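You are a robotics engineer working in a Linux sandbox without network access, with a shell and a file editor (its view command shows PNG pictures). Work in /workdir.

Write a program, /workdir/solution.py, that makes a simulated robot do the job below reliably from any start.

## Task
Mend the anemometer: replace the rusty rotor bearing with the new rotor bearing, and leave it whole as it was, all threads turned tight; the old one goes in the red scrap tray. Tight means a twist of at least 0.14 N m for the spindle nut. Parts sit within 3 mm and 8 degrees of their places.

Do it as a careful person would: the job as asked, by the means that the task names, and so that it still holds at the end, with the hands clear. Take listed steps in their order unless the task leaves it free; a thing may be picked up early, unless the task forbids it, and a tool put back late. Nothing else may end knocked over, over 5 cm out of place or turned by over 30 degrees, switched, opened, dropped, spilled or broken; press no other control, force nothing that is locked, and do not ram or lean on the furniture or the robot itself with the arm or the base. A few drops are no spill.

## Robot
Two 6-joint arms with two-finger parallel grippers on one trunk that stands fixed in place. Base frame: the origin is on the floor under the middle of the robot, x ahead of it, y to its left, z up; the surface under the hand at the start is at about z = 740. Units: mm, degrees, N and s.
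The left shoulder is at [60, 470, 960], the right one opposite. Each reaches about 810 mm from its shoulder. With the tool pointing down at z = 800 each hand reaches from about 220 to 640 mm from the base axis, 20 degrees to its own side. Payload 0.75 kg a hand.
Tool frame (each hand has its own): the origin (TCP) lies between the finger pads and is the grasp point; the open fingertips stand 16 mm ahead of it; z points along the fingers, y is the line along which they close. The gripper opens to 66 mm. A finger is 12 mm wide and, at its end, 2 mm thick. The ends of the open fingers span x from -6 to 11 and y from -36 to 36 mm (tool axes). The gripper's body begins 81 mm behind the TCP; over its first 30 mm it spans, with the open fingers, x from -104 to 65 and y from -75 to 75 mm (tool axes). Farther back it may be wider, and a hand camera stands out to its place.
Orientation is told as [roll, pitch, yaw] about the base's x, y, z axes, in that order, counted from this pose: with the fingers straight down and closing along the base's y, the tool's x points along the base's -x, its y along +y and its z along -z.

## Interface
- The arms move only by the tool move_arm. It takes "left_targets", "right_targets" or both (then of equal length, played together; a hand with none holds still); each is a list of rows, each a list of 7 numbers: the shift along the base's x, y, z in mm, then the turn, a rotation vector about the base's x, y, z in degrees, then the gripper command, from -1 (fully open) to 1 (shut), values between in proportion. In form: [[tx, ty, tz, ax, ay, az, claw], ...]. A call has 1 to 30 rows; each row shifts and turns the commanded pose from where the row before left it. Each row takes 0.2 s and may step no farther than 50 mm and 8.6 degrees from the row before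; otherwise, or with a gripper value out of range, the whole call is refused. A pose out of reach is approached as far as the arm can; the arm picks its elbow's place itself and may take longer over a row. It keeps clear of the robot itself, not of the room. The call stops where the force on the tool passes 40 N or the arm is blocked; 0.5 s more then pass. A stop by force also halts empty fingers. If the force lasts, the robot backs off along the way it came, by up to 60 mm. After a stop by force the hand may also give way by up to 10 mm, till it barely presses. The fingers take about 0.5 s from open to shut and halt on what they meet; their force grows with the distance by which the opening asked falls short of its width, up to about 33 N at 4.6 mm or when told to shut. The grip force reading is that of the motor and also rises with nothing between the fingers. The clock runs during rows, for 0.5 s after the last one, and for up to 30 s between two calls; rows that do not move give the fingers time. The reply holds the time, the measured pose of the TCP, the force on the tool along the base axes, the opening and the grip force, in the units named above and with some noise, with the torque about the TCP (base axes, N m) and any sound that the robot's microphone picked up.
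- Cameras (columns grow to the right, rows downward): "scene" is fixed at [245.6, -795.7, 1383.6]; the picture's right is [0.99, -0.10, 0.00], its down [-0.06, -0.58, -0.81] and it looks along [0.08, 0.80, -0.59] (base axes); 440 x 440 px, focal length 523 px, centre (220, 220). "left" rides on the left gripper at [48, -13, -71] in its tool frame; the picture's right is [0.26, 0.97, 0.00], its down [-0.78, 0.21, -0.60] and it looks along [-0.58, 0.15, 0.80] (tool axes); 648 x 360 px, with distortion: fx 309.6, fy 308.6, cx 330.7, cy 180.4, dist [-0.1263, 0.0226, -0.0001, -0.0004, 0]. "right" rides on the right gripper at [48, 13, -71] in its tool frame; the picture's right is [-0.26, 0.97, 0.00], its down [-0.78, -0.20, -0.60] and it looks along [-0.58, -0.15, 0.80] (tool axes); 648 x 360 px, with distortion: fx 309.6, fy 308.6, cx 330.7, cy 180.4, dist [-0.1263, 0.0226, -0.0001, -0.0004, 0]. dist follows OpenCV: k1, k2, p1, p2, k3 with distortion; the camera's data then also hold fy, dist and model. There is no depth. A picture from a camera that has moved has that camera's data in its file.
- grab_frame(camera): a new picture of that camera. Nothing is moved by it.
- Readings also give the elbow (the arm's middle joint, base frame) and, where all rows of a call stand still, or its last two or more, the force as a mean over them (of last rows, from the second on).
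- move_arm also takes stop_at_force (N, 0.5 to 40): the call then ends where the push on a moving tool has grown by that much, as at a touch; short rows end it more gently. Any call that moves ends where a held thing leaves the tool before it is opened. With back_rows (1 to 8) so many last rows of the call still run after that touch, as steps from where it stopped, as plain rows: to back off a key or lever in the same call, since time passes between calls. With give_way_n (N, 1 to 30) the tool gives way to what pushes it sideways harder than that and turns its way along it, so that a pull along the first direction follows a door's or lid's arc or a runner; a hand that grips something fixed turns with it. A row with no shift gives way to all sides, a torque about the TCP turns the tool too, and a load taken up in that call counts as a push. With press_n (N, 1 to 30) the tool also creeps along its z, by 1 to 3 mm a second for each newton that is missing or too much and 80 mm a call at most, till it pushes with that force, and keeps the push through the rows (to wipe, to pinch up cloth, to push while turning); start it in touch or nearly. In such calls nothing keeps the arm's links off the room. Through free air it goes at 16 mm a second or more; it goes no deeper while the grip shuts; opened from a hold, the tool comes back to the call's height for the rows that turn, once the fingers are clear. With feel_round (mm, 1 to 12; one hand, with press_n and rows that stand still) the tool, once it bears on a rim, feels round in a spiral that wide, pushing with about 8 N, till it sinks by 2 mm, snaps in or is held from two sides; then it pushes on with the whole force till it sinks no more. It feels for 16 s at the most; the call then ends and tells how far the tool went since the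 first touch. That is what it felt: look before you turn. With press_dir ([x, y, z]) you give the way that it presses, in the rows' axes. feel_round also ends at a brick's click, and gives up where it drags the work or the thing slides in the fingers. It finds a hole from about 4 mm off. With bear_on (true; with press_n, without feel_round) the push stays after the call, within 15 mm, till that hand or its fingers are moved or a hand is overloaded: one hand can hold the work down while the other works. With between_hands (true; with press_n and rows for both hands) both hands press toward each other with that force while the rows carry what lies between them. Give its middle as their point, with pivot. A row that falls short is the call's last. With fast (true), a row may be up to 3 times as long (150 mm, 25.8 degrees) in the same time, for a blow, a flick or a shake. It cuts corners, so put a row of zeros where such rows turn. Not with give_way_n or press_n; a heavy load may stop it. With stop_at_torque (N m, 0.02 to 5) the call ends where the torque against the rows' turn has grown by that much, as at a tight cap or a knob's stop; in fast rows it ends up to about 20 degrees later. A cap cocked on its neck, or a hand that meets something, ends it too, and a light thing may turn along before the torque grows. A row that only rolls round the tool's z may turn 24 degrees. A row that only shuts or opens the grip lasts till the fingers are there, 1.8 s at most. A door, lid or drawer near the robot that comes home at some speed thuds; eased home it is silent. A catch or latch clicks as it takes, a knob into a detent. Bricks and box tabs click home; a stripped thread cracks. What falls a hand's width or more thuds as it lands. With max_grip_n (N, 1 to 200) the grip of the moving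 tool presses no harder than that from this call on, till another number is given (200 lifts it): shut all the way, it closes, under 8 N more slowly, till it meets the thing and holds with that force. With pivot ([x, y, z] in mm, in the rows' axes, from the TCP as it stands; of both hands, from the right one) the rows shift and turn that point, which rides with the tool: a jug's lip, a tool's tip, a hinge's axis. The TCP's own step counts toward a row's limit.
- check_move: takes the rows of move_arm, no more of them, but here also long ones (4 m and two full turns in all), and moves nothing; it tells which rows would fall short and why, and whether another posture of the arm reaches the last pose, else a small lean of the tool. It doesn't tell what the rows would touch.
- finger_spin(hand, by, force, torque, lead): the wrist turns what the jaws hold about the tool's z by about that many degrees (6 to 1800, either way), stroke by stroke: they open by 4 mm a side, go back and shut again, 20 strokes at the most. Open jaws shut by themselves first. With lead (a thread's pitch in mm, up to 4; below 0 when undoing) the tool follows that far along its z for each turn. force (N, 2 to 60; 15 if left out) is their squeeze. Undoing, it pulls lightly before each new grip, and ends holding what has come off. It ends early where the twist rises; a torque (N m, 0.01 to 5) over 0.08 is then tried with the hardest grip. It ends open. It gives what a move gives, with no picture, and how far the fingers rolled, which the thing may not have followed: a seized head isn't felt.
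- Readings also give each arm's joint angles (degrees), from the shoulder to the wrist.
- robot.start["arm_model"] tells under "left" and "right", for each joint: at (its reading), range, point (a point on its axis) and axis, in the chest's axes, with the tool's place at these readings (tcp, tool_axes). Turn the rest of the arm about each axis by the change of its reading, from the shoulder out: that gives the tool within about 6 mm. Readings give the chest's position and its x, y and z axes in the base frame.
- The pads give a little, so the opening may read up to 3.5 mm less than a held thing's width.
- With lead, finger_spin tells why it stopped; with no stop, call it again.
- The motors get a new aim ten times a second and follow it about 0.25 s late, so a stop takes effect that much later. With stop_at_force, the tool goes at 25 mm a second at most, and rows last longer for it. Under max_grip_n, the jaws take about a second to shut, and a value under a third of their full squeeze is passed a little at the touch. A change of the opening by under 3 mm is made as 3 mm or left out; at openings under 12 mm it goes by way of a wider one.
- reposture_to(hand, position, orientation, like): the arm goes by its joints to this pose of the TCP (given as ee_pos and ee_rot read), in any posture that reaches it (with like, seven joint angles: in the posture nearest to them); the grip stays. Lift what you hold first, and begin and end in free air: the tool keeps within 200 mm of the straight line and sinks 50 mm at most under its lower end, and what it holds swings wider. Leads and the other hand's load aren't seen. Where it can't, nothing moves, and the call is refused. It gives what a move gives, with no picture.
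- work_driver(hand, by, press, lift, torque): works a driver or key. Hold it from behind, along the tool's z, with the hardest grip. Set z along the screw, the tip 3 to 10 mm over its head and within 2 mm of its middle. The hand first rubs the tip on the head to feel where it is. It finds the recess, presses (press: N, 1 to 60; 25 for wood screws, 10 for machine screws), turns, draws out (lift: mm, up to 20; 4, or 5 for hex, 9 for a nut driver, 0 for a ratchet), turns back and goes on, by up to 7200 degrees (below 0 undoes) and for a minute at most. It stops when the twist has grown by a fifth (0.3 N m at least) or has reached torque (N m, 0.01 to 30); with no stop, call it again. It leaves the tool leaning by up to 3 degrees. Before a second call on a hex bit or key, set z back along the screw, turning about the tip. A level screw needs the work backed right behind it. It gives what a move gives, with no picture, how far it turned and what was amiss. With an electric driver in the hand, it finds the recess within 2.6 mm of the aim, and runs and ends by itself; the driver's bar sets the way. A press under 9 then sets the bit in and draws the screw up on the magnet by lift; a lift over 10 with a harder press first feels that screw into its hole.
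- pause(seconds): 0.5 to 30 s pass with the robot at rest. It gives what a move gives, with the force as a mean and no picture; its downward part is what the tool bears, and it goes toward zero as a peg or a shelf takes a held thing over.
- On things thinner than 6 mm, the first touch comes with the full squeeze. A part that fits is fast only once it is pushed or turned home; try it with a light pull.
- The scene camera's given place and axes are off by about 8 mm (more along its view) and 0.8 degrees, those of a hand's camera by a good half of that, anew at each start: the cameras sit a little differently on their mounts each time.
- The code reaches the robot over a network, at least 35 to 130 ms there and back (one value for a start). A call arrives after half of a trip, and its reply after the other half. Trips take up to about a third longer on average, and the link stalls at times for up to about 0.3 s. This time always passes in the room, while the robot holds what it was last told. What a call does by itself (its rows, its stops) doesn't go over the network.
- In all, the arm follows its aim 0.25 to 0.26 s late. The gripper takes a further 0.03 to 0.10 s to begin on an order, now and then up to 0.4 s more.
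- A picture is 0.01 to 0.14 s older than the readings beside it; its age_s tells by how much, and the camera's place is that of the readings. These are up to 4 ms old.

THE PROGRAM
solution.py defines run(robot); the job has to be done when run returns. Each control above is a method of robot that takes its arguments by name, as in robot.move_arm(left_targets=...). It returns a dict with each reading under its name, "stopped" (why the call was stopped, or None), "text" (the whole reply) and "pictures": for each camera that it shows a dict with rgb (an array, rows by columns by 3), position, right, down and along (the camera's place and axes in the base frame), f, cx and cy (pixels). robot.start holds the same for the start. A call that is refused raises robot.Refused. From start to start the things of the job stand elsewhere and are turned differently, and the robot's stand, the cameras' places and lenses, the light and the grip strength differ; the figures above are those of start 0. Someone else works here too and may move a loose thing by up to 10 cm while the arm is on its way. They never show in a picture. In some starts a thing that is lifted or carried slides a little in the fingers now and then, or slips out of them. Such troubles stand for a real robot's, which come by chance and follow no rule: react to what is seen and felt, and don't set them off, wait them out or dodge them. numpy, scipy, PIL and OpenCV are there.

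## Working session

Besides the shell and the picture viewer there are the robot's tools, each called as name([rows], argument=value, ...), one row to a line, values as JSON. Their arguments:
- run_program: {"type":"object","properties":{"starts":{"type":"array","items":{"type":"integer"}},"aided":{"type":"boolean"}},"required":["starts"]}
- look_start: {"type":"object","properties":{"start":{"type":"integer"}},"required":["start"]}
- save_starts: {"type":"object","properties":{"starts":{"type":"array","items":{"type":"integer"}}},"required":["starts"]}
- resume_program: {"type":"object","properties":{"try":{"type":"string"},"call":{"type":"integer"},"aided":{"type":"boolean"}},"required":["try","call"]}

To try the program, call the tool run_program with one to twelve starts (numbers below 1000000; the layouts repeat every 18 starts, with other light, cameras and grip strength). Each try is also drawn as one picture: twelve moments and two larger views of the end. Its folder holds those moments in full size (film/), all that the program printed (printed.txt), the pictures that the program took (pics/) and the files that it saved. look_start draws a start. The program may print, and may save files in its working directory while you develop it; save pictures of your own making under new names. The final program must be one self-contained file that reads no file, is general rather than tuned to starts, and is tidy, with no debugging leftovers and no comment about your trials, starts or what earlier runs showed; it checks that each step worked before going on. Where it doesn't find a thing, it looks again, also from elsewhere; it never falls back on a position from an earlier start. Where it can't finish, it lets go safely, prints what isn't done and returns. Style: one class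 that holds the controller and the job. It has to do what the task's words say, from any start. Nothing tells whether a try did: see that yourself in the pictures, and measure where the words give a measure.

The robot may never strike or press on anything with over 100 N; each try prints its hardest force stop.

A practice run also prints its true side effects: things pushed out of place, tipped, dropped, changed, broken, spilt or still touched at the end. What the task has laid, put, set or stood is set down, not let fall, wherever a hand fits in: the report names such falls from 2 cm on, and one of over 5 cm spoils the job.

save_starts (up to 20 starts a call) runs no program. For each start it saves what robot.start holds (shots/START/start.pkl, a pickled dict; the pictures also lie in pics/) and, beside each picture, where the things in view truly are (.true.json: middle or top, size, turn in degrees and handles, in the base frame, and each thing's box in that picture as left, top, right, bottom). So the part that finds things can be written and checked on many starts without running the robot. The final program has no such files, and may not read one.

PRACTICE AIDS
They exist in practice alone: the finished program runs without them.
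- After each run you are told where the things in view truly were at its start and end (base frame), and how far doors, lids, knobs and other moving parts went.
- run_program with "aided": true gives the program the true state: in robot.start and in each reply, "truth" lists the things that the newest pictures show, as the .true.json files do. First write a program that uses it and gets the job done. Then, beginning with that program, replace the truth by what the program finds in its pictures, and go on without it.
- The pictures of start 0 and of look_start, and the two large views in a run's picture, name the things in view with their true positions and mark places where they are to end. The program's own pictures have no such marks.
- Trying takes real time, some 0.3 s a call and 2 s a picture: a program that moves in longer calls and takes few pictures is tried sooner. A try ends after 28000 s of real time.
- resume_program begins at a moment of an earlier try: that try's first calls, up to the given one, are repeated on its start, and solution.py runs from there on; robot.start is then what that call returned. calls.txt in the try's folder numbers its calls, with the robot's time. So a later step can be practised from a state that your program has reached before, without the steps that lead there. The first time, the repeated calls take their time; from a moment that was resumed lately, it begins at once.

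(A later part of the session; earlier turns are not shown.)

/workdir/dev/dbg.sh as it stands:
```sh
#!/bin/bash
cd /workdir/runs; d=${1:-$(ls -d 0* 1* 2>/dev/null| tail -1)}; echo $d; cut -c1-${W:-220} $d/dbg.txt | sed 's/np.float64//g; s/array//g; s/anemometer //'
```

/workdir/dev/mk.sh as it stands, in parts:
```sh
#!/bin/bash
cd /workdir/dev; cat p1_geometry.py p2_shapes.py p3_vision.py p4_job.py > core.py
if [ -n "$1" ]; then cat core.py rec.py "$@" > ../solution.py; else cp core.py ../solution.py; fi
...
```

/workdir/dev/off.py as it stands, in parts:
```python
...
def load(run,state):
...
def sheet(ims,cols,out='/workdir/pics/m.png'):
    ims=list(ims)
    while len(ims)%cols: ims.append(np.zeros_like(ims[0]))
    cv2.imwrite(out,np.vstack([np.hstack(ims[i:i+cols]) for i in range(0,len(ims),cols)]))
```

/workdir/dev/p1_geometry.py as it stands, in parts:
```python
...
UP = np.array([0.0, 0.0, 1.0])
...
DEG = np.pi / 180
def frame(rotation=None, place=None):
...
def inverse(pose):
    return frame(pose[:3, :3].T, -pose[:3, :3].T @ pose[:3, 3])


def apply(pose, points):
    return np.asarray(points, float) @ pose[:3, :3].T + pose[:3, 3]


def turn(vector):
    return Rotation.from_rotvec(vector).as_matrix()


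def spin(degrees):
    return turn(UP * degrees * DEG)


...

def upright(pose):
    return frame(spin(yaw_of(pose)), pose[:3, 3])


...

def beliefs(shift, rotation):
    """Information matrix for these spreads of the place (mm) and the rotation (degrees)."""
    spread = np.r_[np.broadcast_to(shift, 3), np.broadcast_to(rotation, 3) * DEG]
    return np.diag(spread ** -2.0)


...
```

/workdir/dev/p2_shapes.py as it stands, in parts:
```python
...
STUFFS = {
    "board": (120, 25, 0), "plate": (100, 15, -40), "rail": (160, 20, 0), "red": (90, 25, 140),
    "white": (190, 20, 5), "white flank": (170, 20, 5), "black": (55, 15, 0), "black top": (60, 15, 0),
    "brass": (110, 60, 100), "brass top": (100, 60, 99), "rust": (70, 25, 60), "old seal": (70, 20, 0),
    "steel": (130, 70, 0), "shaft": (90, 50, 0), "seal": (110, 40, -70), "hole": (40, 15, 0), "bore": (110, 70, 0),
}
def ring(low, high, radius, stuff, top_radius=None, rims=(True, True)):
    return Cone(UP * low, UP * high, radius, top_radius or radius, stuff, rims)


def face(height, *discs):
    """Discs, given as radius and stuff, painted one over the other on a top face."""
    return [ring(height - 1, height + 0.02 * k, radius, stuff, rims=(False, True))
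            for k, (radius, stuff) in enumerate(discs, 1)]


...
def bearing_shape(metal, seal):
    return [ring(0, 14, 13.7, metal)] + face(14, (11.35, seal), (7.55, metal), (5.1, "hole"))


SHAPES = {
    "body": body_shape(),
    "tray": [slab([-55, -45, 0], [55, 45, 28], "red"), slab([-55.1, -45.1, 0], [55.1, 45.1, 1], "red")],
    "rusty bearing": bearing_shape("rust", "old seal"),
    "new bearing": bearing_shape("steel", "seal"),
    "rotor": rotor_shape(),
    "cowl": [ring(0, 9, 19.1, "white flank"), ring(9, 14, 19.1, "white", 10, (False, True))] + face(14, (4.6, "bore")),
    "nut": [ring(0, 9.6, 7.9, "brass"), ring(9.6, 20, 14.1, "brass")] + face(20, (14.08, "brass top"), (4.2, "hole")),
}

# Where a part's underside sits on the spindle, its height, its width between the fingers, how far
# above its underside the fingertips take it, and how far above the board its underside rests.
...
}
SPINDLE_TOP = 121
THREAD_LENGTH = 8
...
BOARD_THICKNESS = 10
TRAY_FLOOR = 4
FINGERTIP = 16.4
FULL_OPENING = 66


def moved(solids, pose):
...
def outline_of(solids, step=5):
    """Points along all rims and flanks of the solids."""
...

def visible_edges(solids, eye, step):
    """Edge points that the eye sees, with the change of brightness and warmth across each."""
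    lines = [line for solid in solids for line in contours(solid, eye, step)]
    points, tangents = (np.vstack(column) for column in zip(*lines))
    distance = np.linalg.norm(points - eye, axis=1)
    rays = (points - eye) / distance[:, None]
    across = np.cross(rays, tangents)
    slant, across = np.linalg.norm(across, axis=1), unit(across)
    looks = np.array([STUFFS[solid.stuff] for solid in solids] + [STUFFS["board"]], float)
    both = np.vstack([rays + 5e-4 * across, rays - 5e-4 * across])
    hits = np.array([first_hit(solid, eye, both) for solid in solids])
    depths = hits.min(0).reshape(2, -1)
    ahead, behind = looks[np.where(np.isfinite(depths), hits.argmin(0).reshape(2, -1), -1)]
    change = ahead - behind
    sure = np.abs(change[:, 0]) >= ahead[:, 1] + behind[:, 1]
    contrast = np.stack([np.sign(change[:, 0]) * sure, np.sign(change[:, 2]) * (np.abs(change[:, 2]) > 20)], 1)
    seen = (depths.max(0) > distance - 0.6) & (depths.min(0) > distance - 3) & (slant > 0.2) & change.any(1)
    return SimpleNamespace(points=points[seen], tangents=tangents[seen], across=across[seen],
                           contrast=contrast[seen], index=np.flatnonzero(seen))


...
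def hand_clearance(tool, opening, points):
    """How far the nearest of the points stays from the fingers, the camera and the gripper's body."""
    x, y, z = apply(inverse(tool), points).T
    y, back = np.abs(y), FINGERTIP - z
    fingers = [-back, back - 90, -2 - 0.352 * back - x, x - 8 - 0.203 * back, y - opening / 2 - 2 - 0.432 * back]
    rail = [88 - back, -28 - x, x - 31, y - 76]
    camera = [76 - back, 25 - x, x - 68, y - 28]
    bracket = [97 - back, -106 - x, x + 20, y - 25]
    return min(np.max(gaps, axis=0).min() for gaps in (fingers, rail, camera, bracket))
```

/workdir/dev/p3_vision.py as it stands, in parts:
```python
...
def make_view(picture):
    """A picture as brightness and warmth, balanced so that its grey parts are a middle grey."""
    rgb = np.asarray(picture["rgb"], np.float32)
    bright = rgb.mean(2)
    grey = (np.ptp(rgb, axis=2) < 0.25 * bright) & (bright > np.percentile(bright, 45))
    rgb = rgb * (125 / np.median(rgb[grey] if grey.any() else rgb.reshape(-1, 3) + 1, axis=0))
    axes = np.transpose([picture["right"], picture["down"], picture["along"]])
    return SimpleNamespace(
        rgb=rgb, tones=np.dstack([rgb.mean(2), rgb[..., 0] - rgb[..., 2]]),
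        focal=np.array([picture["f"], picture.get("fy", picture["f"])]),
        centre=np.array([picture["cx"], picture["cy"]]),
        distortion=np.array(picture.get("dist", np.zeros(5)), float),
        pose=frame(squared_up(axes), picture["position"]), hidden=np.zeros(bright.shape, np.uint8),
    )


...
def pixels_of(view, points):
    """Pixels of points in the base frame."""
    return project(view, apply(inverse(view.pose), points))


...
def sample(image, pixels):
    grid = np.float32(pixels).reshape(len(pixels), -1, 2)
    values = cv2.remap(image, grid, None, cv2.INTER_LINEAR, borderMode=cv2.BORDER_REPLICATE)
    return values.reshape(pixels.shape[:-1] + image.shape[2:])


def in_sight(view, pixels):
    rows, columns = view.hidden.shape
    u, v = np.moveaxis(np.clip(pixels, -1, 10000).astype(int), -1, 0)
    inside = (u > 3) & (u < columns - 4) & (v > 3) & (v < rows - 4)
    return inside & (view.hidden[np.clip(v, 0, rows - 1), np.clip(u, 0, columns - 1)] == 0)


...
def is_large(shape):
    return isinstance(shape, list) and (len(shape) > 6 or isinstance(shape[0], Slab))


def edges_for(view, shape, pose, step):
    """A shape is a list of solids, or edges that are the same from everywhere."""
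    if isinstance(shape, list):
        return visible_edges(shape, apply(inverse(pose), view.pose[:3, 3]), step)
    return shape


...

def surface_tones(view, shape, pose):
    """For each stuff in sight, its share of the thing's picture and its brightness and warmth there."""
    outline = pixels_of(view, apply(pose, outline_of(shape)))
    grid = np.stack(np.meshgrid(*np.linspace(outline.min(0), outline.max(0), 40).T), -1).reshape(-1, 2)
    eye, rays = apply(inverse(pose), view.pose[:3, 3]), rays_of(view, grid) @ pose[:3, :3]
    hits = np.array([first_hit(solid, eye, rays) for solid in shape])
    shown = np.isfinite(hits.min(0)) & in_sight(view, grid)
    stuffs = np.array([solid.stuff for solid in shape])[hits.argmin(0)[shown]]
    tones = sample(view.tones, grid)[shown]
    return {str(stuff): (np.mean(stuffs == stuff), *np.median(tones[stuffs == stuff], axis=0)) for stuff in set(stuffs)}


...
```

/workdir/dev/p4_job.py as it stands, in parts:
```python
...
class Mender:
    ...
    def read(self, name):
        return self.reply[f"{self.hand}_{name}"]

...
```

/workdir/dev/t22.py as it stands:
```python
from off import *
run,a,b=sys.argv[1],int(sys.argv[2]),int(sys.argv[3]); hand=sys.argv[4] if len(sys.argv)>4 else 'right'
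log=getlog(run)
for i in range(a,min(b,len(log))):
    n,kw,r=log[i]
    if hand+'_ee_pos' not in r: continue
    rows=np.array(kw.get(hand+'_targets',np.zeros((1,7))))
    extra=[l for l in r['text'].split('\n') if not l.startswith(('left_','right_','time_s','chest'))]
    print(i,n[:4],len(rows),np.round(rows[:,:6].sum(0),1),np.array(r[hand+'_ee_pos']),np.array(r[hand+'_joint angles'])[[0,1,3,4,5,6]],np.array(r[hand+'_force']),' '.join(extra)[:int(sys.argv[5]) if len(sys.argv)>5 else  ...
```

```bash
cd /workdir/dev; for r in 036_start1 036_start5 036_start11; do W=150 ./dbg.sh $r | grep -B4 -A12 "held thing left" | grep -v "   T \(red\|kit\|scrap\|leaf\|orange\|rusty\|new\|body\|cup\)" ; done; python3 t22.py 036_start1 99 106 right 200;  python3 t22.py 036_start5 102 108 right 200; python3 t22.py 036_start11 470 474 right 200; python3 t22.py 036_start11 491 495 right 200
```

```text
    nudge 5 h 125.42 miss [0.14 2.68 0.85 0.32] F [ 0.5  2.9 -2.1]
  held nut 0.89 0.59 [ 0.03  0.    0.05 -0.    0.    0.  ] [ 1.03  0.07 18.93]
  body 0.89 0.58 [-0.12  0.01  0.02  0.41  0.43  0.07]
  lift 0.02 pull 2.4 tight False
  #103 move_arm STOPPED stopped in row 10 (right hand): the held thing left the tool; the commanded pose is now the measured one
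SETBACK the nut slipped out of the fingers
   T rain cowl [400.0, -60.0, 853.0] yaw -90.0 tilt 0 [846.0, 860.0]
   T spindle nut [298.0, -80.0, 760.0] yaw 100.0 tilt 180 [750.0, 770.0]
  body 0.88 0.58 [-0.01 -0.03 -0.02  0.08 -0.26  0.02]
  lift -0.02 pull 0.87 tight False
    nudge 5 h 128.57 miss [0.16 1.89 1.08 0.39] F [-1.7 -2.9 -3.1]
    nudge 5 h 128.96 miss [-0.06  1.59  1.03  0.48] F [ 0.8  1.6 -3.6]
  #106 move_arm STOPPED stopped in row 18 (right hand): the held thing left the tool; the commanded pose is now the measured one
SETBACK the nut slipped out of the fingers
   T rain cowl [399.0, -60.0, 853.0] yaw -89.0 tilt 0 [846.0, 860.0]
   T spindle nut [416.0, -130.0, 760.0] yaw 178.0 tilt 180 [750.0, 770.0]
  loose cowl 12 ((0.99), (1.0), ([  48.78, -152.16,   -0.5 ]))
  grip cowl clearance 12.36 swing -44.86
    settle [ 0.84 -0.72 -4.39  0.01  0.35  0.01] [1.7 0.1 2.7]
    settle [-0.06 -0.55 -0.47 -0.29  0.84 -0.04] [0.9 1.1 1.7]
  #472 move_arm STOPPED stopped in row 4 (right hand): the held thing left the tool; the commanded pose is now the measured one
SETBACK the cowl slipped out of the fingers
   T rain cowl [494.0, -215.0, 757.0] yaw -142.0 tilt 0 [750.0, 764.0]
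   T spindle nut [320.0, -101.0, 760.0] yaw 21.0 tilt 0 [750.0, 770.0]
  on spindle cowl None
--
    settle [ 0.08  0.68 -0.63 -0.95  0.39  0.28] [1.7 1.4 1.5]
    settle [ 0.89  0.5   0.86 -0.86  0.27  0.29] [-1.2 -1.4  1.8]
    settle [ 1.12  0.28  1.26 -0.78  0.16  0.28] [-5.9 -4.1  1.9]
    settle [ 0.94  0.14  1.25 -0.7   0.03  0.47] [-7.2 -4.3  4.6]
  #493 move_arm STOPPED stopped in row 5 (right hand): the held thing left the tool; the commanded pose is now the measured one
SETBACK the cowl slipped out of the fingers
   T rain cowl [488.0, -215.0, 757.0] yaw -138.0 tilt 0 [750.0, 764.0]
   T spindle nut [320.0, -101.0, 760.0] yaw 21.0 tilt 0 [750.0, 770.0]
  on spindle cowl None
99 move 2 [-0.3  0.6  5.   0.2  0.  -0.1] [401.  -63.7 895.8] [  51.1   41.6   57.9   -3.    83.2 -148.4] [ 0.5  2.9 -2.1] right joints allow a turn about the tool's z of: [320.0, -20.0]
100 move 2 [-0.1  1.   5.   0.4 -0.  -0. ] [401.5 -63.1 900. ] [  51.1   41.6   57.1   -3.    83.9 -148.4] [-0.5 -2.2 -3.4] right joints allow a turn about the tool's z of: [320.0, -20.0]
101 paus 1 [0. 0. 0. 0. 0. 0.] [401.6 -63.  900.4] [  51.1   41.6   57.    -3.    83.9 -148.4] [-0.6 -0.9 -4.2] 
103 move 19 [-118.5  -49.   -10.6    5.8   -5.9 -100.4] [343.4 -87.7 927.2] [ 55.5  27.4  76.6  -5.   77.8 -90.5] [-3.1 -3.6 -1.6] right joints allow a turn about the tool's z of: [260.0, -80.0] heard: thud stopped in row 10 (right hand): the held thing left the tool; the commanded pose is now the measured one
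105 move 3 [0. 0. 0. 0. 0. 0.] [343.3 -87.4 927.3] [ 55.5  27.4  76.6  -4.9  77.8 -90.5] [0.2 0.2 1.1] right joints allow a turn about the tool's z of: [260.0, -80.0]
102 paus 1 [0. 0. 0. 0. 0. 0.] [398.1 -59.  898.4] [  51.    40.2   59.9   -1.1   80.5 -154.4] [-1.7 -2.9 -3.1] 
104 move 2 [-0.1  0.5  5.   0.2 -0.  -0. ] [398.3 -58.7 898.8] [  51.    40.2   59.9   -1.1   80.5 -154.4] [ 0.8  1.6 -3.6] right joints allow a turn about the tool's z of: [330.0, -20.0]
105 move 2 [-0.2  0.2  5.   0.1  0.  -0. ] [398.4 -58.7 902.3] [  51.    40.1   59.2   -1.1   81.3 -154.4] [ 0.6 -1.1 -5. ] right joints allow a turn about the tool's z of: [330.0, -20.0]
106 move 30 [ -57.  -178.4  -12.6    5.    -3.4 -180.5] [ 365.7 -163.1  932.9] [ 46.9  18.8  89.2  -4.   73.6 -49. ] [-0.2  0.  -0.1] right joints allow a turn about the tool's z of: [220.0, -120.0] heard: thud stopped in row 18 (right hand): the held thing left the tool; the commanded pose is now the measured one
470 move 3 [0. 0. 0. 0. 0. 0.] [ 501.1 -205.   768. ] [32.5 45.2 77.5 -4.8 55.4 44.3] [-0.4  0.2  5.6] right joints allow a turn about the tool's z of: [130.0, -220.0]
471 move 4 [ 0.3 -0.7 40.1 -0.2 -0.1 -0.3] [ 495.2 -209.7  788.5] [32.5 42.9 77.5 -4.8 59.7 44.3] [ 0.4  0.9 -4.8] right joints allow a turn about the tool's z of: [130.0, -220.0]
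472 move 17 [-42.3 157.2 125.8  -1.7   1.2  58.4] [ 499.7 -208.9  873.5] [32.5 35.8 72.9 -4.8 70.5 44. ] [1.6 1.3 1. ] right joints allow a turn about the tool's z of: [130.0, -220.0] stopped in row 4 (right hand): the held thing left the tool; the commanded pose is now the measured one
491 move 3 [0. 0. 0. 0. 0. 0.] [ 494.3 -207.   766.1] [ 32.6  44.5  79.4  -4.3  54.6 -45.6] [-2.2 -3.1  5.1] right joints allow a turn about the tool's z of: [220.0, -130.0]
492 move 4 [ 0.3 -0.7 40.1 -0.2 -0.1 -0.3] [ 490.  -209.6  790.1] [ 32.6  41.8  79.1  -4.1  58.9 -45.7] [ 1.4  1.2 -3.8] right joints allow a turn about the tool's z of: [220.0, -130.0]
493 move 15 [-37.4 157.  122.8   3.   -3.4 -31. ] [ 494.  -207.2  883.8] [ 32.9  34.3  73.4  -4.7  71.4 -45. ] [4.  2.8 1. ] right joints allow a turn about the tool's z of: [220.0, -130.0] stopped in row 5 (right hand): the held thing left the tool; the commanded pose is now the measured one
```

```bash
cd /workdir/dev; W=150 ./dbg.sh 036_start1 | awk '/held thing left/{f=1} f' | grep -v "   T " | head -24; python3 t22.py 036_start1 108 122 right 0; python3 - <<'E'
from off import *
ims=[]
for run in ('036_start1','036_start5'):
    m,vs=load(run,run+'/state_ready'); vs=[v for v in vs if v.i>106]
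    print([v.i for v in vs][:12])
    ims+=[np.ascontiguousarray(v.raw[...,::-1]) for v in vs[:4]]
sheet(ims,2)
E
```

```text
  #103 move_arm STOPPED stopped in row 10 (right hand): the held thing left the tool; the commanded pose is now the measured one
SETBACK the nut slipped out of the fingers
  on spindle nut None
  grip nut clearance 54.57 swing 0.0
  loose nut 12 None
  loose nut 120 None
  loose nut 280 None
  loose nut 280 ((0.92), (1.0), ([-104.56,  -21.02,   -3.36]))
  grip nut clearance 11.99 swing 0.0
  loose nut 12 ((0.76), (1.0), ([-102.82,  -19.04,   -7.93]))
  grip nut clearance 19.5 swing 0.0
    settle [-1.79 -0.71 -6.64  0.05  0.16  0.25] [-2.9 -5.3 14.6]
    settle [-0.84  0.54 -6.33 -3.83  2.95  0.61] [ -8.1 -11.7  23.2]
OUT OF REACH , approached as far as the arm can: row 4 (row 4: the arm can't take that pose from this posture; short by 1.0 mm and 3.0 degrees)
right joints allow 
SETBACK the arm met something
OUT OF REACH , approached as far as the arm can: row 2 (row 2: the arm can't take that pose from this posture; short by 7.0 mm and 0.0 degrees)
right joints allow 
SETBACK the arm was stopped on its way
  on spindle nut None
  grip nut clearance 19.5 swing 0.0
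  loose nut 12 ((0.7), (1.0), ([-102.94,  -19.07,   -7.95]))
  grip nut clearance 19.51 swing -0.0
    settle [ 0.35  0.87 -6.49  0.02 -0.07 -0.02] [-1.1  0.4  5.3]
108 paus 1 [0. 0. 0. 0. 0. 0.] [393.8 -68.4 937.8] [52.3 38.2 56.2 -5.4 88.4  2.1] [-5.9 -7.9 -1.9] 
110 move 5 [-48.2 -19.2  28.5   2.6   1.    3. ] [349.3 -87.6 959.5] [54.1 26.9 71.  -3.  83.9  1.7] [6.  8.1 0.9] 
111 paus 1 [0. 0. 0. 0. 0. 0.] [349.2 -87.7 959.6] [54.1 26.9 71.1 -3.  83.9  1.7] [6.7 7.4 0.2] 
113 move 10 [ -25.6 -105.4    6.3    1.8   -2.6  -52. ] [ 321.9 -191.6  972.2] [49.   7.4 97.7 -4.3 76.5 48.6] [3.8 4.9 0.2] 
114 paus 1 [0. 0. 0. 0. 0. 0.] [ 322.1 -191.9  972.2] [48.9  7.4 97.7 -4.3 76.5 48.6] [2.9 4.4 0.8] 
116 move 6 [-86.5  -2.1  -6.4   1.4   0.3  -0.5] [ 237.1 -194.8  967.8] [ 59.2  -2.3 110.8  -3.4  73.   59.7] [ 3.2  4.9 -0.3] 
117 paus 1 [0. 0. 0. 0. 0. 0.] [ 237.  -194.9  967.8] [ 59.2  -2.4 110.8  -3.4  73.   59.7] [3.3 4.9 0.8] 
119 move 16 [  57.1  112.6 -162.8   12.7   -4.4   60.3] [292.9 -82.7 811.2] [ 59.   24.8 107.9   0.   32.4  -1.6] [0.6 1.8 2.3] 
120 paus 1 [0. 0. 0. 0. 0. 0.] [292.6 -83.3 810. ] [ 59.   24.8 108.1   0.1  32.2  -1.6] [0.2 2.  2.4] 
[109, 112, 115, 118, 121, 131, 134]
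[112, 115, 118, 121, 124, 127, 130, 133, 136, 139, 142, 145]
```

View /workdir/pics/m.png

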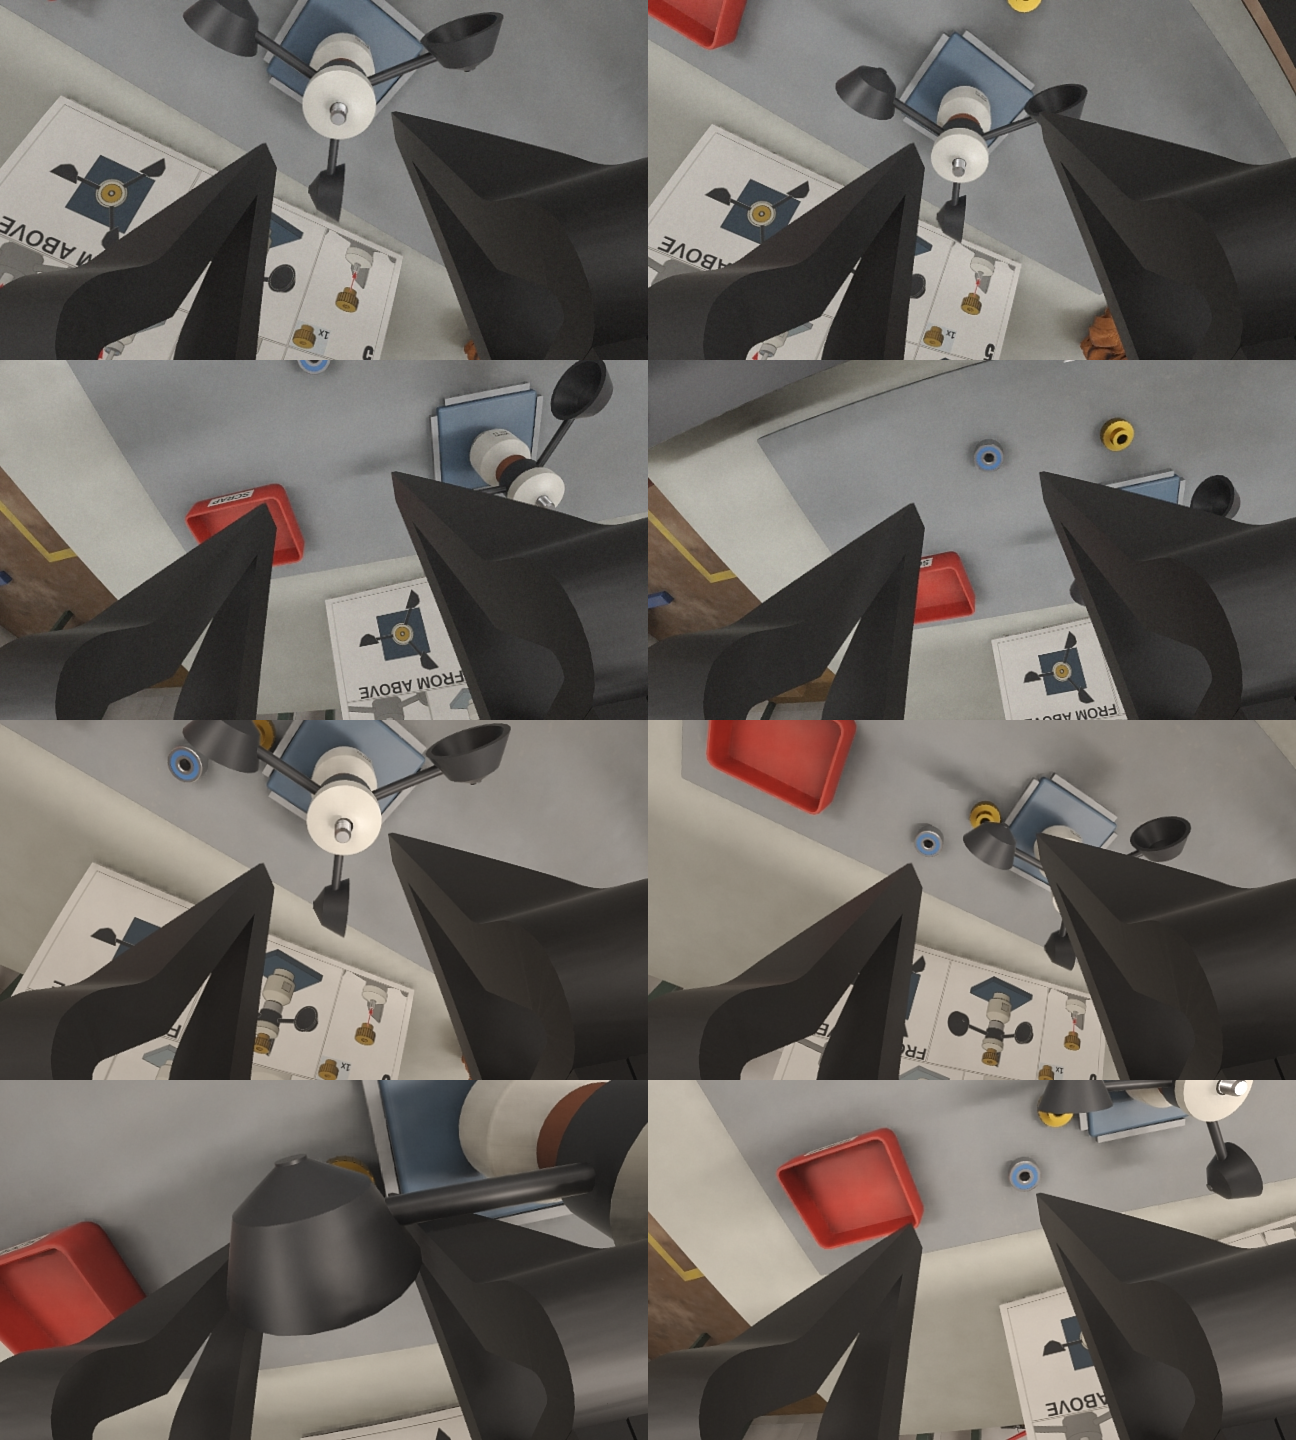

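```bash
cd /workdir/dev; cp p4_job.py p4_v3.txt; cp p2_shapes.py p2_v3.txt; cp p3_vision.py p3_v3.txt; python3 - <<'E'
from off import *
m,_=load('036_start1','036_start1/state_ready')
print(apply(inverse(m.chain.tool),m.chain.points))
E
python3 - <<'E'
def edit(path):
    s=open(path).read()
    def rep(a,b):
        nonlocal s
        assert s.count(a)==1,(s.count(a),a)
        s=s.replace(a,b)
    def save(): open(path,'w').write(s)
    return rep,save
rep,save=edit('p1_geometry.py')
rep('''def upright(pose):''','''def tilt_of(pose):
    return np.degrees(np.arccos(np.clip(pose[2, 2], -1, 1)))


def upright(pose):''')
rep('''def beliefs(''','''def upright_lean(grasp):
    """The tool's lean at which a part that is held like this stands upright."""
    return np.degrees(np.arctan2(-grasp[0, 2], -grasp[2, 2]))


def beliefs(''')
save()
rep,save=edit('p2_shapes.py')
rep('''def face(height, *discs):
    """Discs, given as radius and stuff, painted one over the other on a top face."""
    return [ring(height - 1, height + 0.02 * k, radius, stuff, rims=(False, True))
''','''def face(height, *discs, side=1):
    """Discs, given as radius and stuff, painted one over the other on a top face or an underside."""
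    return [ring(height - side, height + 0.02 * k * side, radius, stuff, rims=(False, True))
''')
rep('''    return [ring(0, 14, 13.7, metal)] + face(14, (11.35, seal), (7.55, metal), (5.1, "hole"))
''','''    discs = (11.35, seal), (7.55, metal), (5.1, "hole")
    return [ring(0, 14, 13.7, metal)] + face(14, *discs) + face(0, *discs, side=-1)


def cowl_shape():
    return [ring(0, 9, 19.1, "white flank"), ring(9, 14, 19.1, "white", 10, (False, True)),
            *face(14, (4.6, "bore")), *face(0, (19.08, "white"), (4.6, "bore"), side=-1)]


def nut_shape():
    return [ring(0, 9.6, 7.9, "brass"), ring(9.6, 20, 14.1, "brass"), *face(20, (14.08, "brass top"), (4.2, "hole")),
            *face(9.6, (14.08, "brass top"), side=-1), *face(0, (7.88, "brass top"), (4.2, "hole"), side=-1)]
''')
rep('''    "cowl": [ring(0, 9, 19.1, "white flank"), ring(9, 14, 19.1, "white", 10, (False, True))] + face(14, (4.6, "bore")),
    "nut": [ring(0, 9.6, 7.9, "brass"), ring(9.6, 20, 14.1, "brass")] + face(20, (14.08, "brass top"), (4.2, "hole")),
''','''    "cowl": cowl_shape(),
    "nut": nut_shape(),
''')
s=open('p2_shapes.py').read()
a=s.index("# Where a part's underside sits"); b=s.index("SPINDLE_TOP")
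rep(s[a:b],'''# A part's seat on the spindle, its height and its width between the fingers; how far above its
# underside the fingertips reach in an upright grip, and the middle of the band that they hold;
# and the tilts at which it can come to rest.
Part = namedtuple("Part", "seat height width fingertips waist tilts")
PARTS = {
    "rusty bearing": Part(62, 14, 27, 3, 7, (0, 90)),
    "new bearing": Part(62, 14, 27, 3, 7, (0, 90)),
    "rotor": Part(76, 20, 33, 7, 11, (0, 180)),
    "cowl": Part(96, 14, 37, 2, 4.5, (0, 90, 180)),
    "nut": Part(110, 20, 26.5, 4, 14.8, (0, 57, 90, 180)),
}
''')
rep("TRAY_FLOOR = 4\n","TRAY_FLOOR = 4\nTRAY_INSIDE = np.array([49, 39])\nPLATE_TOP = 7.7\nPLATE_EDGE = 50\n")
rep("FULL_OPENING = 66\n","FINGERTIP_CORNERS = np.array([[-2, 0, FINGERTIP], [8, 0, FINGERTIP]])\nFULL_OPENING = 66\n")
rep('''def visible_edges(solids, eye, step):
    """Edge points that the eye sees, with the change of brightness and warmth across each."""''','''def lowest(shape, pose):
    return apply(pose, outline_of(shape))[:, 2].min()


def resting_poses(name, place):
    """The poses in which a loose thing can lie on level ground at this place."""
    poses = []
    for tilt in PARTS[name].tilts if name in PARTS else (0,):
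        tilted = frame(turn([0, tilt * DEG, 0]))
        middle = apply(tilted, UP * PARTS[name].waist) if name in PARTS else np.zeros(3)
        tilted[:3, 3] = -middle[0], 0, -lowest(SHAPES[name], tilted)
        if name in ("tray", "rotor"):
            yaws = range(0, 180, 15) if name == "tray" else range(0, 120, 10)
        else:
            yaws = range(0, 180 if "bearing" in name else 360, 20) if tilt % 180 else [0]
        poses += [frame(spin(yaw), place) @ tilted for yaw in yaws]
    return poses


def visible_edges(solids, eye, step, ground):
    """Edge points that the eye sees, with the change of brightness and warmth across each."""''')
rep('''[STUFFS["board"]], float)''','''[STUFFS[ground]], float)''')
rep('''    return min(np.max(gaps, axis=0).min() for gaps in (fingers, rail, camera, bracket))''','''    wrist = [105 - back, back - 290, np.hypot(x, y) - 50]
    return min(np.max(gaps, axis=0).min() for gaps in (fingers, rail, camera, bracket, wrist))''')
save()
rep,save=edit('p3_vision.py')
rep('''hidden=np.zeros(bright.shape, np.uint8),
''','''hidden=np.zeros(bright.shape, np.uint8), ground="board",
''')
rep("len(shape) > 6 or","len(shape) > 9 or")
rep("view.pose[:3, 3]), step)","view.pose[:3, 3]), step, view.ground)")
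rep('''def surface_tones(''','''def blobs(view, middle, radius, count=8):
    """The places round the middle, and at its height, where something small stands out most from its ground."""
    line = np.arange(-radius, radius + 1, 2.0)
    places = middle + np.stack(np.meshgrid(line, line, [0.0]), -1)[:, :, 0]
    pixels = pixels_of(view, places)
    colours = np.uint8(np.clip(sample(view.rgb, pixels), 0, 255))
    shown = in_sight(view, pixels) & (apply(inverse(view.pose), places)[..., 2] > 20)
    colours[~shown] = 125
    difference = np.linalg.norm(np.float32(colours) - cv2.medianBlur(colours, 31), axis=2) * shown
    strength = cv2.GaussianBlur(np.float32(np.minimum(difference, 70)), (0, 0), 4)
    peaks = (strength == cv2.dilate(strength, np.ones((11, 11)))) & (strength > 12)
    return places[peaks][np.argsort(-strength[peaks])]


def surface_tones(''')
rep("def blobs(view, middle, radius, count=8):","def blobs(view, middle, radius):")
save()
E
grep -n "is_large\|\.rest\b" p3_vision.py p4_job.py; sed -n '/# -- what is where/,/# -- finding the anemometer/p' p4_job.py | head -5
```

```text
[[ 304.57 -184.36  169.55]
 [ 305.2  -184.76  121.56]
 [ 255.95 -154.99 -178.87]
 [  85.26  -51.71 -192.77]
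 [  -0.09   -0.07 -199.72]
 [  -0.06    0.01  -95.01]]
p3_vision.py:112:def is_large(shape):
p3_vision.py:133:        edges = edges_for(view, shape, pose, 1.5 if is_large(shape) else 0.8)
p3_vision.py:172:        edges = edges_for(view, shape, pose, 6.0 if is_large(shape) else 2.5)
p4_job.py:341:        level = self.body[2, 3] + (PARTS[name].rest if name in PARTS else 0)
p4_job.py:343:        step = 2 if radius < 20 else 6 if is_large(SHAPES[name]) else 3
p4_job.py:607:        spots = apply(self.body, [[x, y, PARTS[name].rest] for x in range(-160, 101, 10) for y in range(-330, 331, 10)])
    # -- what is where ------------------------------------------------------------------------

    def guided(self):
        """The pose of the part that the hand holds or pushes."""
        return self.tool() @ self.grasp
```

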